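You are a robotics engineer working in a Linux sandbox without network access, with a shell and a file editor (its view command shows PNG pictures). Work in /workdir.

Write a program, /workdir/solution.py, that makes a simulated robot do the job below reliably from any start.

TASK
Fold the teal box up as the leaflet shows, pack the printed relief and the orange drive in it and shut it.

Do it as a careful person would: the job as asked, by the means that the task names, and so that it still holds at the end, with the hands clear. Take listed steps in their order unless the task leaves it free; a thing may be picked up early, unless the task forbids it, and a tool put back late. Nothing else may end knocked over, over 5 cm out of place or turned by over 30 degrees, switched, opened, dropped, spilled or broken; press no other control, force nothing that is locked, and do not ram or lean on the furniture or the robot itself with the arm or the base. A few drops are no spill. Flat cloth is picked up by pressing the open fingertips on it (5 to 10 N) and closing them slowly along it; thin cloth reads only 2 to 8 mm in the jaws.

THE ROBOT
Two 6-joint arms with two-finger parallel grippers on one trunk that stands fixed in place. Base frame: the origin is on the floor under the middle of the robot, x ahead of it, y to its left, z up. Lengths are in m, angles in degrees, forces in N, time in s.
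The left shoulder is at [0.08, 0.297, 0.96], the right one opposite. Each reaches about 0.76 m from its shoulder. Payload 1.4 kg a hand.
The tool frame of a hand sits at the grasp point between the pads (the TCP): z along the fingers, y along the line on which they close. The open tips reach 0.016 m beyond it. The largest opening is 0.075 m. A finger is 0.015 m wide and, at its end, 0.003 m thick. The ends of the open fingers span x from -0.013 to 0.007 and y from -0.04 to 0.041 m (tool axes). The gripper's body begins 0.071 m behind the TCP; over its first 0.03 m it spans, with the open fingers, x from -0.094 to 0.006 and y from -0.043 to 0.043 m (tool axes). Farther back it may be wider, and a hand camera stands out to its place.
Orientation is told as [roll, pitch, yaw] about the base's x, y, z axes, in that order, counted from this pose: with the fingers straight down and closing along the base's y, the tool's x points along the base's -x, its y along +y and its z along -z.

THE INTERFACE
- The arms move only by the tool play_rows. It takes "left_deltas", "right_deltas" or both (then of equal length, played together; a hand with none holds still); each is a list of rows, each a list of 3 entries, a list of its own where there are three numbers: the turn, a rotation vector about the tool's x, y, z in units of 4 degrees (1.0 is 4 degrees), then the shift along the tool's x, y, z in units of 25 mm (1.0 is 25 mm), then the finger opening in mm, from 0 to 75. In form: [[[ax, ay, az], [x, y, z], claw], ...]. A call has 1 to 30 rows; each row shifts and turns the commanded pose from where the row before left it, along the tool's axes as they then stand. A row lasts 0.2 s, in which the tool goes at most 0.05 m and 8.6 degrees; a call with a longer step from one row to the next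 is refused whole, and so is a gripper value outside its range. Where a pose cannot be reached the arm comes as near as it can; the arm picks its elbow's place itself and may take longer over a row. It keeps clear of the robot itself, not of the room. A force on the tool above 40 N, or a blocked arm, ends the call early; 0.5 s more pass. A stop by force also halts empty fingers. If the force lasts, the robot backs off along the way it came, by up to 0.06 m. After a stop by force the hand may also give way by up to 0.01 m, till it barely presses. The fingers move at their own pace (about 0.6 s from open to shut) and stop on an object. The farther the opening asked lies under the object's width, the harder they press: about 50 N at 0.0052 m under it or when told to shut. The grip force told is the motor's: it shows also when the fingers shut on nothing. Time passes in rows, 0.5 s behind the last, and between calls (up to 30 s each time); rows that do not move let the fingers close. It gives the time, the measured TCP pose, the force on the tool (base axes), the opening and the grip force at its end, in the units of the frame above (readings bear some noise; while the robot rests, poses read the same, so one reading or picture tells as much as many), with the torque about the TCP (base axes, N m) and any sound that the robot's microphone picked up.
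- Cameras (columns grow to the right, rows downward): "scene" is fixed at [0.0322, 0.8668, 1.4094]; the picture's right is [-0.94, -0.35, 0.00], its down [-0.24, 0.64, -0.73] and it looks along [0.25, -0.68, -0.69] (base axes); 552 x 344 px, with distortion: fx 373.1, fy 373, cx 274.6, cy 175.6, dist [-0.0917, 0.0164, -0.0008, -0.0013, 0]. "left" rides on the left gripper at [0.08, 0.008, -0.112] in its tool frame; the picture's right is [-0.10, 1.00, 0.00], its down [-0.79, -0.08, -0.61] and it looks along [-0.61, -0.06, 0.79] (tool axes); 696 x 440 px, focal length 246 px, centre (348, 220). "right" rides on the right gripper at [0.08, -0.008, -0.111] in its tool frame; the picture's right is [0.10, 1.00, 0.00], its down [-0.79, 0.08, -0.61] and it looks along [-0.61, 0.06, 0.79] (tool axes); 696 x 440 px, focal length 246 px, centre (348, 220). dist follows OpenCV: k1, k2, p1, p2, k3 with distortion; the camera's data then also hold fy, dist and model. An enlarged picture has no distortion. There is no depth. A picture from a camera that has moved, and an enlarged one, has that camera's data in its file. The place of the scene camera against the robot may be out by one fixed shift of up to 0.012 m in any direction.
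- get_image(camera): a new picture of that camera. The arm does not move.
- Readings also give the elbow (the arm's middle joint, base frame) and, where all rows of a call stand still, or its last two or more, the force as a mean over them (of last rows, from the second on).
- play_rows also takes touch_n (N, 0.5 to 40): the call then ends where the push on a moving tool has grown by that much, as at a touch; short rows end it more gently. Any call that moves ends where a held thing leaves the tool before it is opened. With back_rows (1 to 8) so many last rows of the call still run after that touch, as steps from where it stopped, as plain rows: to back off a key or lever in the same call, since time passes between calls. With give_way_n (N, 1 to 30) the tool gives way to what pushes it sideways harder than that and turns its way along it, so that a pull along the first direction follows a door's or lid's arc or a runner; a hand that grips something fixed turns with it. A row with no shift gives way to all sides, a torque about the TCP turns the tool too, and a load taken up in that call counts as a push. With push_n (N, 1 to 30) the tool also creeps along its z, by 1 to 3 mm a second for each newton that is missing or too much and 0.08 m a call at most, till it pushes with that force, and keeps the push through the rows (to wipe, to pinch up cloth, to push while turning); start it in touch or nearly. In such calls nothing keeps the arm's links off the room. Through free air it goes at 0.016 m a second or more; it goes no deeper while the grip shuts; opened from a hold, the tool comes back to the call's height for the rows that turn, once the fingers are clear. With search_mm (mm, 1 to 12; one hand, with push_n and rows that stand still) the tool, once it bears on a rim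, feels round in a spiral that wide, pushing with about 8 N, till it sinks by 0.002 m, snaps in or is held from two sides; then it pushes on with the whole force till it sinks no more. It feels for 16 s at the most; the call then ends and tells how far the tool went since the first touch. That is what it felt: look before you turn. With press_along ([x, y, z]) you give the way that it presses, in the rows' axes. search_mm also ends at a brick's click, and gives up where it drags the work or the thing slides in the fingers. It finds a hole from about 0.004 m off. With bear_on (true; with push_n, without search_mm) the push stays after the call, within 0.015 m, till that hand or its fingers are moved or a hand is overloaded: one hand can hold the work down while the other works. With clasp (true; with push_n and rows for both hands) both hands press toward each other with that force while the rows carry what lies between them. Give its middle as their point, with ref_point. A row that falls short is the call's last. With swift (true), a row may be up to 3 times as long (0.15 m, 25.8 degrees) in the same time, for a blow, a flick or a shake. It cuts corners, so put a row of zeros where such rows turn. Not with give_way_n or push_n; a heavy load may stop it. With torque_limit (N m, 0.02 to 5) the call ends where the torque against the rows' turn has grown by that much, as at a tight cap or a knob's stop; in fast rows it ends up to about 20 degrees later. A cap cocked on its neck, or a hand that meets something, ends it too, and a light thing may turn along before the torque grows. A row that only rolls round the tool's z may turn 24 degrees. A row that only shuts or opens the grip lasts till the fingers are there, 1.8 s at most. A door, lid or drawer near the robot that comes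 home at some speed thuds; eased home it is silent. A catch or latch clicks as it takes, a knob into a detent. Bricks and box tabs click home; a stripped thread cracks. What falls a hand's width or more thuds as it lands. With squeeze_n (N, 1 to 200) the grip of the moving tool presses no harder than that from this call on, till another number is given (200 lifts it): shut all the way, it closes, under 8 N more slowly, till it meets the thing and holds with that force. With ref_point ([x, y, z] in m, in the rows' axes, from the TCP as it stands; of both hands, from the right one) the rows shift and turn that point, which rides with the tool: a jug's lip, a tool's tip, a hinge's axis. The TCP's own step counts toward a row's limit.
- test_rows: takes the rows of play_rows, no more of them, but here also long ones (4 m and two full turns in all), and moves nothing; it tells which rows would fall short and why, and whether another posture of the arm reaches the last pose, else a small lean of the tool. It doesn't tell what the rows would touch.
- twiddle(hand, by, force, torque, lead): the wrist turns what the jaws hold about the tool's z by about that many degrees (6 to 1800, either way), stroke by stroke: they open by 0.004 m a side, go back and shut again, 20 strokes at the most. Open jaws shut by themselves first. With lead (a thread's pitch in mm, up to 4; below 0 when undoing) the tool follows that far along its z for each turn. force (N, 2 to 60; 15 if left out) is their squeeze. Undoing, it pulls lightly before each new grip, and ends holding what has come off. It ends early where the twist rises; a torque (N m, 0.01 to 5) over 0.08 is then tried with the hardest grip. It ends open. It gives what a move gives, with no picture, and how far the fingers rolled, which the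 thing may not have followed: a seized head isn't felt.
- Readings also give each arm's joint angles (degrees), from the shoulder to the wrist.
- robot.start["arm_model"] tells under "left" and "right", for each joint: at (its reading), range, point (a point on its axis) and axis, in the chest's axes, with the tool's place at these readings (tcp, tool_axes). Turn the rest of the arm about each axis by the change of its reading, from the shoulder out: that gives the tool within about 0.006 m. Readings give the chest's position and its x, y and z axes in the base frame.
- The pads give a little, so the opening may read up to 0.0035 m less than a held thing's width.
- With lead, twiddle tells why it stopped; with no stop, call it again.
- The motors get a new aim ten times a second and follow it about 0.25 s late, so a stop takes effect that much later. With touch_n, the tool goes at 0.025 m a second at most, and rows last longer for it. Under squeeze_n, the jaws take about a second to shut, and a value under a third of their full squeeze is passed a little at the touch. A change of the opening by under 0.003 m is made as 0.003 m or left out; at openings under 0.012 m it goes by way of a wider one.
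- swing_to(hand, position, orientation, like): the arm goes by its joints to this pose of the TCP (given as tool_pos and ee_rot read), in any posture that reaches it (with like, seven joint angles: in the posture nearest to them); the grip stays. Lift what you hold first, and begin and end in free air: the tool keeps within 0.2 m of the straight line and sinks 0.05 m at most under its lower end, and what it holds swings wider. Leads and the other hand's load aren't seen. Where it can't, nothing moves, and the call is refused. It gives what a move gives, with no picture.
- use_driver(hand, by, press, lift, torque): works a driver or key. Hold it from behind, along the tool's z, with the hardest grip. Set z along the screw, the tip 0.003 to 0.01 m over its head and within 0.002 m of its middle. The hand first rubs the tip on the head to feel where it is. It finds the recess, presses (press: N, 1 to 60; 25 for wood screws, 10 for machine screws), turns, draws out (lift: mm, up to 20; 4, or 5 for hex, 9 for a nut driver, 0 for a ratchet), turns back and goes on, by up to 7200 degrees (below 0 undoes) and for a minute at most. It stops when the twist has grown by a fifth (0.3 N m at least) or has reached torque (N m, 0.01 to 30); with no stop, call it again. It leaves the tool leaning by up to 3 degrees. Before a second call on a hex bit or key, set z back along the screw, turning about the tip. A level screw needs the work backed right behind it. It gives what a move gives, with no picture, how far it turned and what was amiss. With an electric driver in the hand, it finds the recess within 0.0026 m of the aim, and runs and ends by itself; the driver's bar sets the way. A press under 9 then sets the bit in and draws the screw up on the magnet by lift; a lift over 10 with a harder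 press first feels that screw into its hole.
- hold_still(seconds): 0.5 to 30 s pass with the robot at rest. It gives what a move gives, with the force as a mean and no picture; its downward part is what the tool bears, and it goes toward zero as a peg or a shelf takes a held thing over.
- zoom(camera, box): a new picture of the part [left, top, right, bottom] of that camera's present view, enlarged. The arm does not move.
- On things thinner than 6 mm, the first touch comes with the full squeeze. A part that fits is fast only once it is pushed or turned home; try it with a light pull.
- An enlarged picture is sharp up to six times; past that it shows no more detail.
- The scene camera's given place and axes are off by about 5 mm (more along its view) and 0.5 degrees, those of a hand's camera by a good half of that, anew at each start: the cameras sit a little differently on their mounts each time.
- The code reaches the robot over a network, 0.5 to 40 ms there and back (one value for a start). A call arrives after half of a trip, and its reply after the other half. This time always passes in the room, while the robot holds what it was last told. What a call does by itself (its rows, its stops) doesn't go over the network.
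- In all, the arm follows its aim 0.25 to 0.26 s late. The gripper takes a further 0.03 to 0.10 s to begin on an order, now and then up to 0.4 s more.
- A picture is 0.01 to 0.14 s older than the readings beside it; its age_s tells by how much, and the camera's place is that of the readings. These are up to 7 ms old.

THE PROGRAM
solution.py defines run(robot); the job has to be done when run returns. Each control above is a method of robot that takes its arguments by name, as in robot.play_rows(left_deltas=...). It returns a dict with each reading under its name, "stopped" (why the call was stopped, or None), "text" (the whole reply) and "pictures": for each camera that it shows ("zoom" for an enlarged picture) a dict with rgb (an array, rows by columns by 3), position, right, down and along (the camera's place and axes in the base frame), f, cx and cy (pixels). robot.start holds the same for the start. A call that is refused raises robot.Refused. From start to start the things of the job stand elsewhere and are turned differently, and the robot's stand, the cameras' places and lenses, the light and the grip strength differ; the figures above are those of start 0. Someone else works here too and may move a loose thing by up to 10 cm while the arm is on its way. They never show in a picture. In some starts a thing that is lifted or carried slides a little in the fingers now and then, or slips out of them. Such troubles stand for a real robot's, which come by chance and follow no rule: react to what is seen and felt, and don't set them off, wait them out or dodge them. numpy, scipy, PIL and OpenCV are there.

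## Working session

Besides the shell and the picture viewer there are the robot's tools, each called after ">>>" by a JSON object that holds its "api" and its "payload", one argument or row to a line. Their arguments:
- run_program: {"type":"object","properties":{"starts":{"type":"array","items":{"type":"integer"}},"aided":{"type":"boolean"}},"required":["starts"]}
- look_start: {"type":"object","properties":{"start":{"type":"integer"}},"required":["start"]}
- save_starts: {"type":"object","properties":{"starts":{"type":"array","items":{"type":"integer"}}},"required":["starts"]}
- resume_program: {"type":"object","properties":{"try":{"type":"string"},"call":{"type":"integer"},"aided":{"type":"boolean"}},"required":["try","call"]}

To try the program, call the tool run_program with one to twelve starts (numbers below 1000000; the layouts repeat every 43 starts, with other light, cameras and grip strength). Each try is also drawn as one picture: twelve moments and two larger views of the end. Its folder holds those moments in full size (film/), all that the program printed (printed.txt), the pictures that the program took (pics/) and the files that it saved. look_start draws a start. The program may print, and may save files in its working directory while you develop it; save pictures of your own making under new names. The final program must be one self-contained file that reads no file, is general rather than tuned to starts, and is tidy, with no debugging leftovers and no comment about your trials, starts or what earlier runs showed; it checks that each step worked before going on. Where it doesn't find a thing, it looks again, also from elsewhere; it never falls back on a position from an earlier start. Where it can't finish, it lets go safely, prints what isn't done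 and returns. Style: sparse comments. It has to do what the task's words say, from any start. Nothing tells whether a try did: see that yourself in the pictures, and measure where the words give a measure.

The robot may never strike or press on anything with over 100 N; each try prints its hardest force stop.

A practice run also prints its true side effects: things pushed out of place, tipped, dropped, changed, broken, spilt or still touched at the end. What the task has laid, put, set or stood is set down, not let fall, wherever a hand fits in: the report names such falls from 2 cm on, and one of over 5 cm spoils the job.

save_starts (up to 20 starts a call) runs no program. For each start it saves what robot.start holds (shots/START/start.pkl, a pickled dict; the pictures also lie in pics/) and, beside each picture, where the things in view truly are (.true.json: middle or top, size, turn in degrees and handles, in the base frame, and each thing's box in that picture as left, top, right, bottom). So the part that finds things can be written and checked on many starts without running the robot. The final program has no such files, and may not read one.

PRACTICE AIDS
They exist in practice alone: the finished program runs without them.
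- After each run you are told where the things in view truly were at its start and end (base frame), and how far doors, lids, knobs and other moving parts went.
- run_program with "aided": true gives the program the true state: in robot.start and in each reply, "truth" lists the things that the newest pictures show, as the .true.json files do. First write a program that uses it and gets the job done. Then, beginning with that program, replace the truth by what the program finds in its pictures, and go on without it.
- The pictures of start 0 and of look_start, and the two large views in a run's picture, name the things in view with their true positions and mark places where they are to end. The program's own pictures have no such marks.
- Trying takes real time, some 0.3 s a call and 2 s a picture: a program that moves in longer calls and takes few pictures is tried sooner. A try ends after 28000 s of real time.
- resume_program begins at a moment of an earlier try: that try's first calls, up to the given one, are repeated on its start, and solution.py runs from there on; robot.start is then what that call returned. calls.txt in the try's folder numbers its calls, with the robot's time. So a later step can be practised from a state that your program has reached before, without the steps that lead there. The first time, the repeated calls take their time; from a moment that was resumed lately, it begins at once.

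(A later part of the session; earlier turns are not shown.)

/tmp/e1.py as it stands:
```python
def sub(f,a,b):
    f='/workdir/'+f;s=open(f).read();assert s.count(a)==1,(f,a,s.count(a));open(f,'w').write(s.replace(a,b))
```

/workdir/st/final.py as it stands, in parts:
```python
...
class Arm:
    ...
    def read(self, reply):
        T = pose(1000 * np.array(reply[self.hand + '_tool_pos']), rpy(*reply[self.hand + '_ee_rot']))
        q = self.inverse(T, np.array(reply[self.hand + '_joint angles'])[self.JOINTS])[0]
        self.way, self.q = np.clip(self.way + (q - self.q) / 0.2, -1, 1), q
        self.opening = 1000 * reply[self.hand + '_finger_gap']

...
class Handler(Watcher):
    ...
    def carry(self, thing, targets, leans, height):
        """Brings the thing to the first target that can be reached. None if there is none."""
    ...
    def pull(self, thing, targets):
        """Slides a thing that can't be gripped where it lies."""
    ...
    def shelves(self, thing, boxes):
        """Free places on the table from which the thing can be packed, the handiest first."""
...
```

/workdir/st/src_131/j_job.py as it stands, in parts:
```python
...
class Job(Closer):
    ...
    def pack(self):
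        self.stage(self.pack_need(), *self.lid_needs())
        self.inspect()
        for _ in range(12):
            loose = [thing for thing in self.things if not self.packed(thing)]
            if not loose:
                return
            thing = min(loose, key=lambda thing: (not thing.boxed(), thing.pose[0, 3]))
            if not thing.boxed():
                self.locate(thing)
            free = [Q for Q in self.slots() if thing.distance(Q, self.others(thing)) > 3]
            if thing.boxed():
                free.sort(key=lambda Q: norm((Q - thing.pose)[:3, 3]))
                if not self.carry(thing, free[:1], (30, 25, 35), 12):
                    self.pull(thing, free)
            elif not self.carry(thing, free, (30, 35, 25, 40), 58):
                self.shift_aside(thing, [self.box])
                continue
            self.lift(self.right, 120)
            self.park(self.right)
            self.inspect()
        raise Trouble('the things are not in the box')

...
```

```bash
cd /workdir && python3 - <<'EOF'
exec(open('/tmp/e1.py').read())
sub('src/j_job.py','''        for _ in range(12):
            loose''','''        for attempt in range(12):
            loose''')
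sub('src/j_job.py','''            elif not self.carry(thing, free, (30, 35, 25, 40), 58):
''','''            elif attempt in (4, 8):
                # A thing close beside the box may be hidden from the hand that comes to take it.
                self.pull(thing, self.shelves(thing, [self.box]))
            elif not self.carry(thing, free, (30, 35, 25, 40), 58):
''')
EOF
python3 build.py && diff runs/131_start1304/solution.py st/final.py; cp st/limit.py solution.py; TOP=final timeout 40 sh mall.sh 37 16; cp st/final.py solution.py; python3 -c "import solution" && cmp st/final.py solution.py && echo ok
```

```text
1944 lines; longest 130
1862c1862
<         for _ in range(12):
---
>         for attempt in range(12):
1873a1874,1876
>             elif attempt in (4, 8):
>                 # A thing close beside the box may be hidden from the hand that comes to take it.
>                 self.pull(thing, self.shelves(thing, [self.box]))
37: drag 1 take 3 pull 0  time 657 pics 38 cpu 10 tuck apart 21 360 r 352 90 853
16: drag 2 take 2 pull 0  time 663 pics 39 cpu 10 tuck apart 21 355 r 355 107 853
ok
```

>>> {"api": "run_program", "payload": {
  "starts": [2003,2046,2090,2137],
  "aided": false
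}}

```text
start 2003: the program ran to its end; ended at 1091 s after 676 calls; force stops 0; side effects: none; picture: runs/132_start2003/film.png
truly, at the start (base frame, m): teal box middle [0.472, 0.271, 0.741], turned -1.0 degrees; printed relief middle [0.372, -0.043, 0.752], turned 31.0 degrees; teal box inside top [0.472, 0.272, 0.743], turned -1.0 degrees; orange drive middle [0.472, -0.186, 0.749], turned 22.0 degrees; teal box left front ear middle [0.368, 0.161, 0.741], turned to -0.0 degrees (shut 90.0, open 0.0); teal box left side middle [0.369, 0.272, 0.741], turned to 0.0 degrees (shut 90.0, open 0.0); teal box front wall middle [0.471, 0.162, 0.741], turned to -0.0 degrees (shut 90.0, open 0.0); teal box wall top middle [0.47, 0.137, 0.741], turned to -0.0 degrees (shut 90.0, open 0.0); teal box inner wall middle [0.47, 0.113, 0.741], turned to 0.0 degrees (shut 90.0, open 0.0); teal box left back ear middle [0.37, 0.379, 0.741], turned to 0.0 degrees (shut 90.0, open 0.0); teal box back wall middle [0.473, 0.379, 0.741], turned to -0.0 degrees (shut 90.0, open 0.0); teal box right front ear middle [0.574, 0.159, 0.741], turned to -0.0 degrees (shut 90.0, open 0.0); teal box right side middle [0.575, 0.269, 0.741], turned to 0.0 degrees (shut 90.0, open 0.0); teal box left lid wing middle [0.381, 0.486, 0.741], turned to 0.0 degrees (shut 90.0, open 0.0); teal box right back ear middle [0.576, 0.377, 0.741], turned to 0.0 degrees (shut 90.0, open 0.0); teal box lid middle [0.475, 0.482, 0.741], turned to 0.0 degrees (shut 90.0, open 0.0)
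truly, at the end (base frame, m): teal box middle [0.372, 0.145, 0.741], turned -3.0 degrees; printed relief middle [0.404, 0.15, 0.755], turned 87.0 degrees; teal box inside top [0.372, 0.147, 0.743], turned -3.0 degrees; orange drive middle [0.337, 0.152, 0.752], turned 88.0 degrees; teal box left back ear middle [0.319, 0.232, 0.763], turned to 89.3 degrees (shut 90.0, open 0.0); teal box back wall middle [0.377, 0.233, 0.763], turned to 87.1 degrees (shut 90.0, open 0.0); teal box right back ear middle [0.434, 0.226, 0.763], turned to 89.3 degrees (shut 90.0, open 0.0); teal box left lid wing middle [0.296, 0.154, 0.768], turned to 94.9 degrees (shut 90.0, open 0.0); teal box lid middle [0.372, 0.152, 0.784], turned to 93.0 degrees (shut 90.0, open 0.0); teal box left side middle [0.29, 0.15, 0.763], turned to 89.3 degrees (shut 90.0, open 0.0); teal box right lid wing middle [0.448, 0.145, 0.768], turned to 94.5 degrees (shut 90.0, open 0.0); teal box right side middle [0.453, 0.141, 0.763], turned to 89.3 degrees (shut 90.0, open 0.0); teal box left front ear middle [0.312, 0.065, 0.763], turned to 89.5 degrees (shut 90.0, open 0.0); teal box wall top middle [0.367, 0.062, 0.784], turned to 91.6 degrees (shut 90.0, open 0.0); teal box lid flap middle [0.367, 0.07, 0.767], turned to 86.4 degrees (shut 90.0, open 0.0); teal box inner wall middle [0.367, 0.066, 0.763], turned to 87.5 degrees (shut 90.0, open 0.0)
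truly, parts that move: teal box left front ear turns from 90 (shut) to 0 (open) degrees: -0 at the start, -27.5 to 150.5 on the way, 89.5 at the end; teal box left side turns from 90 (shut) to 0 (open) degrees: 0 at the start, 0 to 147.6 on the way, 89.3 at the end; teal box front wall turns from 90 (shut) to 0 (open) degrees: -0 at the start, -0.2 to 91.4 on the way, 89.3 at the end; teal box wall top turns from 90 (shut) to 0 (open) degrees: -0 at the start, -0.1 to 141.5 on the way, 91.6 at the end; teal box inner wall turns from 90 (shut) to 0 (open) degrees: 0 at the start, -0.2 to 107.7 on the way, 87.5 at the end; teal box left back ear turns from 90 (shut) to 0 (open) degrees: 0 at the start, -27.5 to 156.7 on the way, 89.3 at the end; teal box back wall turns from 90 (shut) to 0 (open) degrees: -0 at the start, -1.2 to 90.6 on the way, 87.1 at the end; teal box right front ear turns from 90 (shut) to 0 (open) degrees: -0 at the start, -14.4 to 148.4 on the way, 89.5 at the end
The box is folded, packed and shut.

start 2046: the program ran to its end; ended at 1150 s after 704 calls; force stops 0; side effects: none; picture: runs/132_start2046/film.png
truly, at the start (base frame, m): teal box middle [0.472, 0.271, 0.741], turned -1.0 degrees; printed relief middle [0.372, -0.043, 0.752], turned 31.0 degrees; teal box inside top [0.472, 0.272, 0.743], turned -1.0 degrees; orange drive middle [0.472, -0.186, 0.749], turned 22.0 degrees; teal box left side middle [0.369, 0.272, 0.741], turned to 0.0 degrees (shut 90.0, open 0.0); teal box left front ear middle [0.368, 0.161, 0.741], turned to -0.0 degrees (shut 90.0, open 0.0); teal box left back ear middle [0.37, 0.379, 0.741], turned to 0.0 degrees (shut 90.0, open 0.0); teal box front wall middle [0.471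, 0.162, 0.741], turned to -0.0 degrees (shut 90.0, open 0.0); teal box wall top middle [0.47, 0.137, 0.741], turned to -0.0 degrees (shut 90.0, open 0.0); teal box inner wall middle [0.47, 0.113, 0.741], turned to 0.0 degrees (shut 90.0, open 0.0); teal box back wall middle [0.473, 0.379, 0.741], turned to -0.0 degrees (shut 90.0, open 0.0); teal box left lid wing middle [0.381, 0.486, 0.741], turned to 0.0 degrees (shut 90.0, open 0.0); teal box right side middle [0.575, 0.269, 0.741], turned to 0.0 degrees (shut 90.0, open 0.0); teal box right front ear middle [0.574, 0.159, 0.741], turned to -0.0 degrees (shut 90.0, open 0.0); teal box lid middle [0.475, 0.482, 0.741], turned to 0.0 degrees (shut 90.0, open 0.0); teal box right back ear middle [0.576, 0.377, 0.741], turned to 0.0 degrees (shut 90.0, open 0.0)
truly, at the end (base frame, m): teal box middle [0.373, 0.145, 0.741], turned -1.0 degrees; printed relief middle [0.403, 0.149, 0.755], turned 89.0 degrees; teal box inside top [0.373, 0.147, 0.743], turned -1.0 degrees; orange drive middle [0.338, 0.148, 0.752], turned 89.0 degrees; teal box left back ear middle [0.317, 0.23, 0.763], turned to 89.3 degrees (shut 90.0, open 0.0); teal box back wall middle [0.375, 0.233, 0.763], turned to 87.1 degrees (shut 90.0, open 0.0); teal box right back ear middle [0.432, 0.227, 0.763], turned to 89.3 degrees (shut 90.0, open 0.0); teal box left lid wing middle [0.296, 0.151, 0.768], turned to 91.0 degrees (shut 90.0, open 0.0); teal box lid middle [0.373, 0.152, 0.784], turned to 93.1 degrees (shut 90.0, open 0.0); teal box left side middle [0.291, 0.147, 0.763], turned to 89.5 degrees (shut 90.0, open 0.0); teal box right lid wing middle [0.449, 0.147, 0.768], turned to 91.8 degrees (shut 90.0, open 0.0); teal box right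 side middle [0.454, 0.143, 0.763], turned to 89.5 degrees (shut 90.0, open 0.0); teal box wall top middle [0.371, 0.061, 0.784], turned to 92.9 degrees (shut 90.0, open 0.0); teal box left front ear middle [0.316, 0.063, 0.763], turned to 89.5 degrees (shut 90.0, open 0.0); teal box lid flap middle [0.371, 0.069, 0.767], turned to 84.7 degrees (shut 90.0, open 0.0); teal box inner wall middle [0.371, 0.065, 0.763], turned to 87.7 degrees (shut 90.0, open 0.0)
truly, parts that move: teal box left side turns from 90 (shut) to 0 (open) degrees: 0 at the start, 0 to 146.6 on the way, 89.5 at the end; teal box left front ear turns from 90 (shut) to 0 (open) degrees: -0 at the start, -23.9 to 147.6 on the way, 89.5 at the end; teal box left back ear turns from 90 (shut) to 0 (open) degrees: 0 at the start, -24.3 to 160.5 on the way, 89.3 at the end; teal box front wall turns from 90 (shut) to 0 (open) degrees: -0 at the start, -0.1 to 91.5 on the way, 89.4 at the end; teal box wall top turns from 90 (shut) to 0 (open) degrees: -0 at the start, -0.1 to 139.8 on the way, 92.9 at the end; teal box inner wall turns from 90 (shut) to 0 (open) degrees: 0 at the start, -1.2 to 106.1 on the way, 87.7 at the end; teal box back wall turns from 90 (shut) to 0 (open) degrees: -0 at the start, -2.7 to 90.7 on the way, 87.1 at the end; teal box left lid wing turns from 90 (shut) to 0 (open) degrees: 0 at the start, -0.1 to 153.9 on the way, 91 at the end
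The box is folded, packed and shut.

start 2090: the program ran to its end; ended at 1292 s after 810 calls; force stops 0; side effects: none; picture: runs/132_start2090/film.png
truly, at the start (base frame, m): teal box middle [0.438, 0.189, 0.741], turned -11.0 degrees; printed relief middle [0.408, -0.118, 0.752], turned 48.0 degrees; teal box inside top [0.438, 0.19, 0.743], turned -11.0 degrees; orange drive middle [0.6, -0.123, 0.749], turned -16.0 degrees; teal box left side middle [0.337, 0.208, 0.741], turned to 0.0 degrees (shut 90.0, open 0.0); teal box left front ear middle [0.316, 0.099, 0.741], turned to -0.0 degrees (shut 90.0, open 0.0); teal box left back ear middle [0.357, 0.313, 0.741], turned to 0.0 degrees (shut 90.0, open 0.0); teal box front wall middle [0.418, 0.082, 0.741], turned to -0.0 degrees (shut 90.0, open 0.0); teal box wall top middle [0.414, 0.058, 0.741], turned to 0.0 degrees (shut 90.0, open 0.0); teal box inner wall middle [0.409, 0.034, 0.741], turned to 0.0 degrees (shut 90.0, open 0.0); teal box back wall middle [0.458, 0.295, 0.741], turned to -0.0 degrees (shut 90.0, open 0.0); teal box left lid wing middle [0.385, 0.416, 0.741], turned to 0.0 degrees (shut 90.0, open 0.0); teal box right side middle [0.539, 0.17, 0.741], turned to 0.0 degrees (shut 90.0, open 0.0); teal box right front ear middle [0.519, 0.061, 0.741], turned to -0.0 degrees (shut 90.0, open 0.0); teal box lid middle [0.477, 0.396, 0.741], turned to 0.0 degrees (shut 90.0, open 0.0); teal box right back ear middle [0.559, 0.276, 0.741], turned to 0.0 degrees (shut 90.0, open 0.0)
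truly, at the end (base frame, m): teal box middle [0.393, 0.127, 0.741], turned -1.0 degrees; printed relief middle [0.424, 0.132, 0.755], turned 88.0 degrees; teal box inside top [0.393, 0.129, 0.743], turned -1.0 degrees; orange drive middle [0.359, 0.133, 0.752], turned 89.0 degrees; teal box left back ear middle [0.338, 0.212, 0.763], turned to 89.3 degrees (shut 90.0, open 0.0); teal box back wall middle [0.395, 0.215, 0.763], turned to 87.1 degrees (shut 90.0, open 0.0); teal box right back ear middle [0.452, 0.209, 0.763], turned to 89.3 degrees (shut 90.0, open 0.0); teal box left lid wing middle [0.317, 0.133, 0.768], turned to 94.5 degrees (shut 90.0, open 0.0); teal box lid middle [0.393, 0.134, 0.784], turned to 93.0 degrees (shut 90.0, open 0.0); teal box left side middle [0.311, 0.129, 0.763], turned to 89.8 degrees (shut 90.0, open 0.0); teal box right lid wing middle [0.469, 0.13, 0.768], turned to 95.3 degrees (shut 90.0, open 0.0); teal box right side middle [0.475, 0.125, 0.763], turned to 89.8 degrees (shut 90.0, open 0.0); teal box left front ear middle [0.337, 0.045, 0.763], turned to 89.5 degrees (shut 90.0, open 0.0); teal box lid flap middle [0.391, 0.052, 0.767], turned to 85.8 degrees (shut 90.0, open 0.0); teal box wall top middle [0.391, 0.043, 0.784], turned to 94.9 degrees (shut 90.0, open 0.0); teal box inner wall middle [0.391, 0.047, 0.763], turned to 84.8 degrees (shut 90.0, open 0.0)
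truly, parts that move: teal box left side turns from 90 (shut) to 0 (open) degrees: 0 at the start, 0 to 147.6 on the way, 89.8 at the end; teal box left front ear turns from 90 (shut) to 0 (open) degrees: -0 at the start, -27.8 to 149 on the way, 89.5 at the end; teal box left back ear turns from 90 (shut) to 0 (open) degrees: 0 at the start, -27.8 to 159.5 on the way, 89.3 at the end; teal box front wall turns from 90 (shut) to 0 (open) degrees: -0 at the start, -0.3 to 91.1 on the way, 89.4 at the end; teal box wall top turns from 90 (shut) to 0 (open) degrees: 0 at the start, 0 to 142.8 on the way, 94.9 at the end; teal box inner wall turns from 90 (shut) to 0 (open) degrees: 0 at the start, 0 to 107.6 on the way, 84.8 at the end; teal box back wall turns from 90 (shut) to 0 (open) degrees: -0 at the start, -0.8 to 90.6 on the way, 87.1 at the end; teal box left lid wing turns from 90 (shut) to 0 (open) degrees: 0 at the start, 0 to 159.6 on the way, 94.5 at the end
Trouble: the front wall does not stand up
The box is folded, packed and shut.

start 2137: the program ran to its end; ended at 1424 s after 917 calls; force stops 1, the hardest at 40 N; side effects: none; picture: runs/132_start2137/film.png
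truly, at the start (base frame, m): teal box middle [0.46, 0.065, 0.741], turned -7.0 degrees; printed relief middle [0.402, -0.216, 0.752], turned 104.0 degrees; teal box inside top [0.46, 0.067, 0.743], turned -7.0 degrees; orange drive middle [0.54, -0.227, 0.749], turned 104.0 degrees; teal box left side middle [0.357, 0.078, 0.741], turned to 0.0 degrees (shut 90.0, open 0.0); teal box left front ear middle [0.343, -0.031, 0.741], turned to -0.0 degrees (shut 90.0, open 0.0); teal box left back ear middle [0.372, 0.185, 0.741], turned to 0.0 degrees (shut 90.0, open 0.0); teal box front wall middle [0.446, -0.042, 0.741], turned to -0.0 degrees (shut 90.0, open 0.0); teal box back wall middle [0.474, 0.172, 0.741], turned to -0.0 degrees (shut 90.0, open 0.0); teal box wall top middle [0.442, -0.067, 0.741], turned to 0.0 degrees (shut 90.0, open 0.0); teal box inner wall middle [0.439, -0.091, 0.741], turned to 0.0 degrees (shut 90.0, open 0.0); teal box left lid wing middle [0.395, 0.29, 0.741], turned to 0.0 degrees (shut 90.0, open 0.0); teal box right side middle [0.562, 0.052, 0.741], turned to 0.0 degrees (shut 90.0, open 0.0); teal box right front ear middle [0.548, -0.058, 0.741], turned to -0.0 degrees (shut 90.0, open 0.0); teal box lid middle [0.487, 0.275, 0.741], turned to 0.0 degrees (shut 90.0, open 0.0); teal box right back ear middle [0.576, 0.159, 0.741], turned to 0.0 degrees (shut 90.0, open 0.0)
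truly, at the end (base frame, m): teal box middle [0.369, 0.121, 0.741], turned 1.0 degrees; printed relief middle [0.405, 0.128, 0.755], turned 91.0 degrees; teal box inside top [0.369, 0.123, 0.743], turned 1.0 degrees; orange drive middle [0.338, 0.13, 0.752], turned 91.0 degrees; teal box left back ear middle [0.311, 0.204, 0.763], turned to 89.4 degrees (shut 90.0, open 0.0); teal box back wall middle [0.368, 0.209, 0.763], turned to 87.1 degrees (shut 90.0, open 0.0); teal box right back ear middle [0.426, 0.205, 0.763], turned to 89.3 degrees (shut 90.0, open 0.0); teal box lid middle [0.369, 0.128, 0.783], turned to 93.6 degrees (shut 90.0, open 0.0); teal box left lid wing middle [0.293, 0.125, 0.767], turned to 91.3 degrees (shut 90.0, open 0.0); teal box left side middle [0.288, 0.12, 0.763], turned to 89.2 degrees (shut 90.0, open 0.0); teal box right lid wing middle [0.444, 0.126, 0.767], turned to 96.2 degrees (shut 90.0, open 0.0); teal box right side middle [0.451, 0.122, 0.763], turned to 89.2 degrees (shut 90.0, open 0.0); teal box wall top middle [0.37, 0.038, 0.785], turned to 90.1 degrees (shut 90.0, open 0.0); teal box lid flap middle [0.37, 0.046, 0.765], turned to 85.5 degrees (shut 90.0, open 0.0); teal box left front ear middle [0.316, 0.037, 0.763], turned to 89.5 degrees (shut 90.0, open 0.0); teal box inner wall middle [0.37, 0.041, 0.763], turned to 89.3 degrees (shut 90.0, open 0.0)
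truly, parts that move: teal box left side turns from 90 (shut) to 0 (open) degrees: 0 at the start, 0 to 136.5 on the way, 89.2 at the end; teal box left front ear turns from 90 (shut) to 0 (open) degrees: -0 at the start, -4.3 to 150 on the way, 89.5 at the end; teal box left back ear turns from 90 (shut) to 0 (open) degrees: 0 at the start, -4.3 to 159.3 on the way, 89.4 at the end; teal box front wall turns from 90 (shut) to 0 (open) degrees: -0 at the start, -0.2 to 92.4 on the way, 89.3 at the end; teal box back wall turns from 90 (shut) to 0 (open) degrees: -0 at the start, -0.4 to 90.6 on the way, 87.1 at the end; teal box wall top turns from 90 (shut) to 0 (open) degrees: 0 at the start, -0.1 to 139.7 on the way, 90.1 at the end; teal box inner wall turns from 90 (shut) to 0 (open) degrees: 0 at the start, -1.4 to 107.3 on the way, 89.3 at the end; teal box left lid wing turns from 90 (shut) to 0 (open) degrees: 0 at the start, 0 to 153.9 on the way, 91.3 at the end
Trouble: a move was cut short: stopped in row 5 (left hand): the force on the tool passed its limit at 40 N (the readings are from after the stop); the commanded pose is now the measured one
Trouble: a move was cut short: out of reach
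The box is folded, packed and shut.
```

```bash
cd /workdir && cmp solution.py runs/132_start2003/solution.py && echo same
```

```text
same
```

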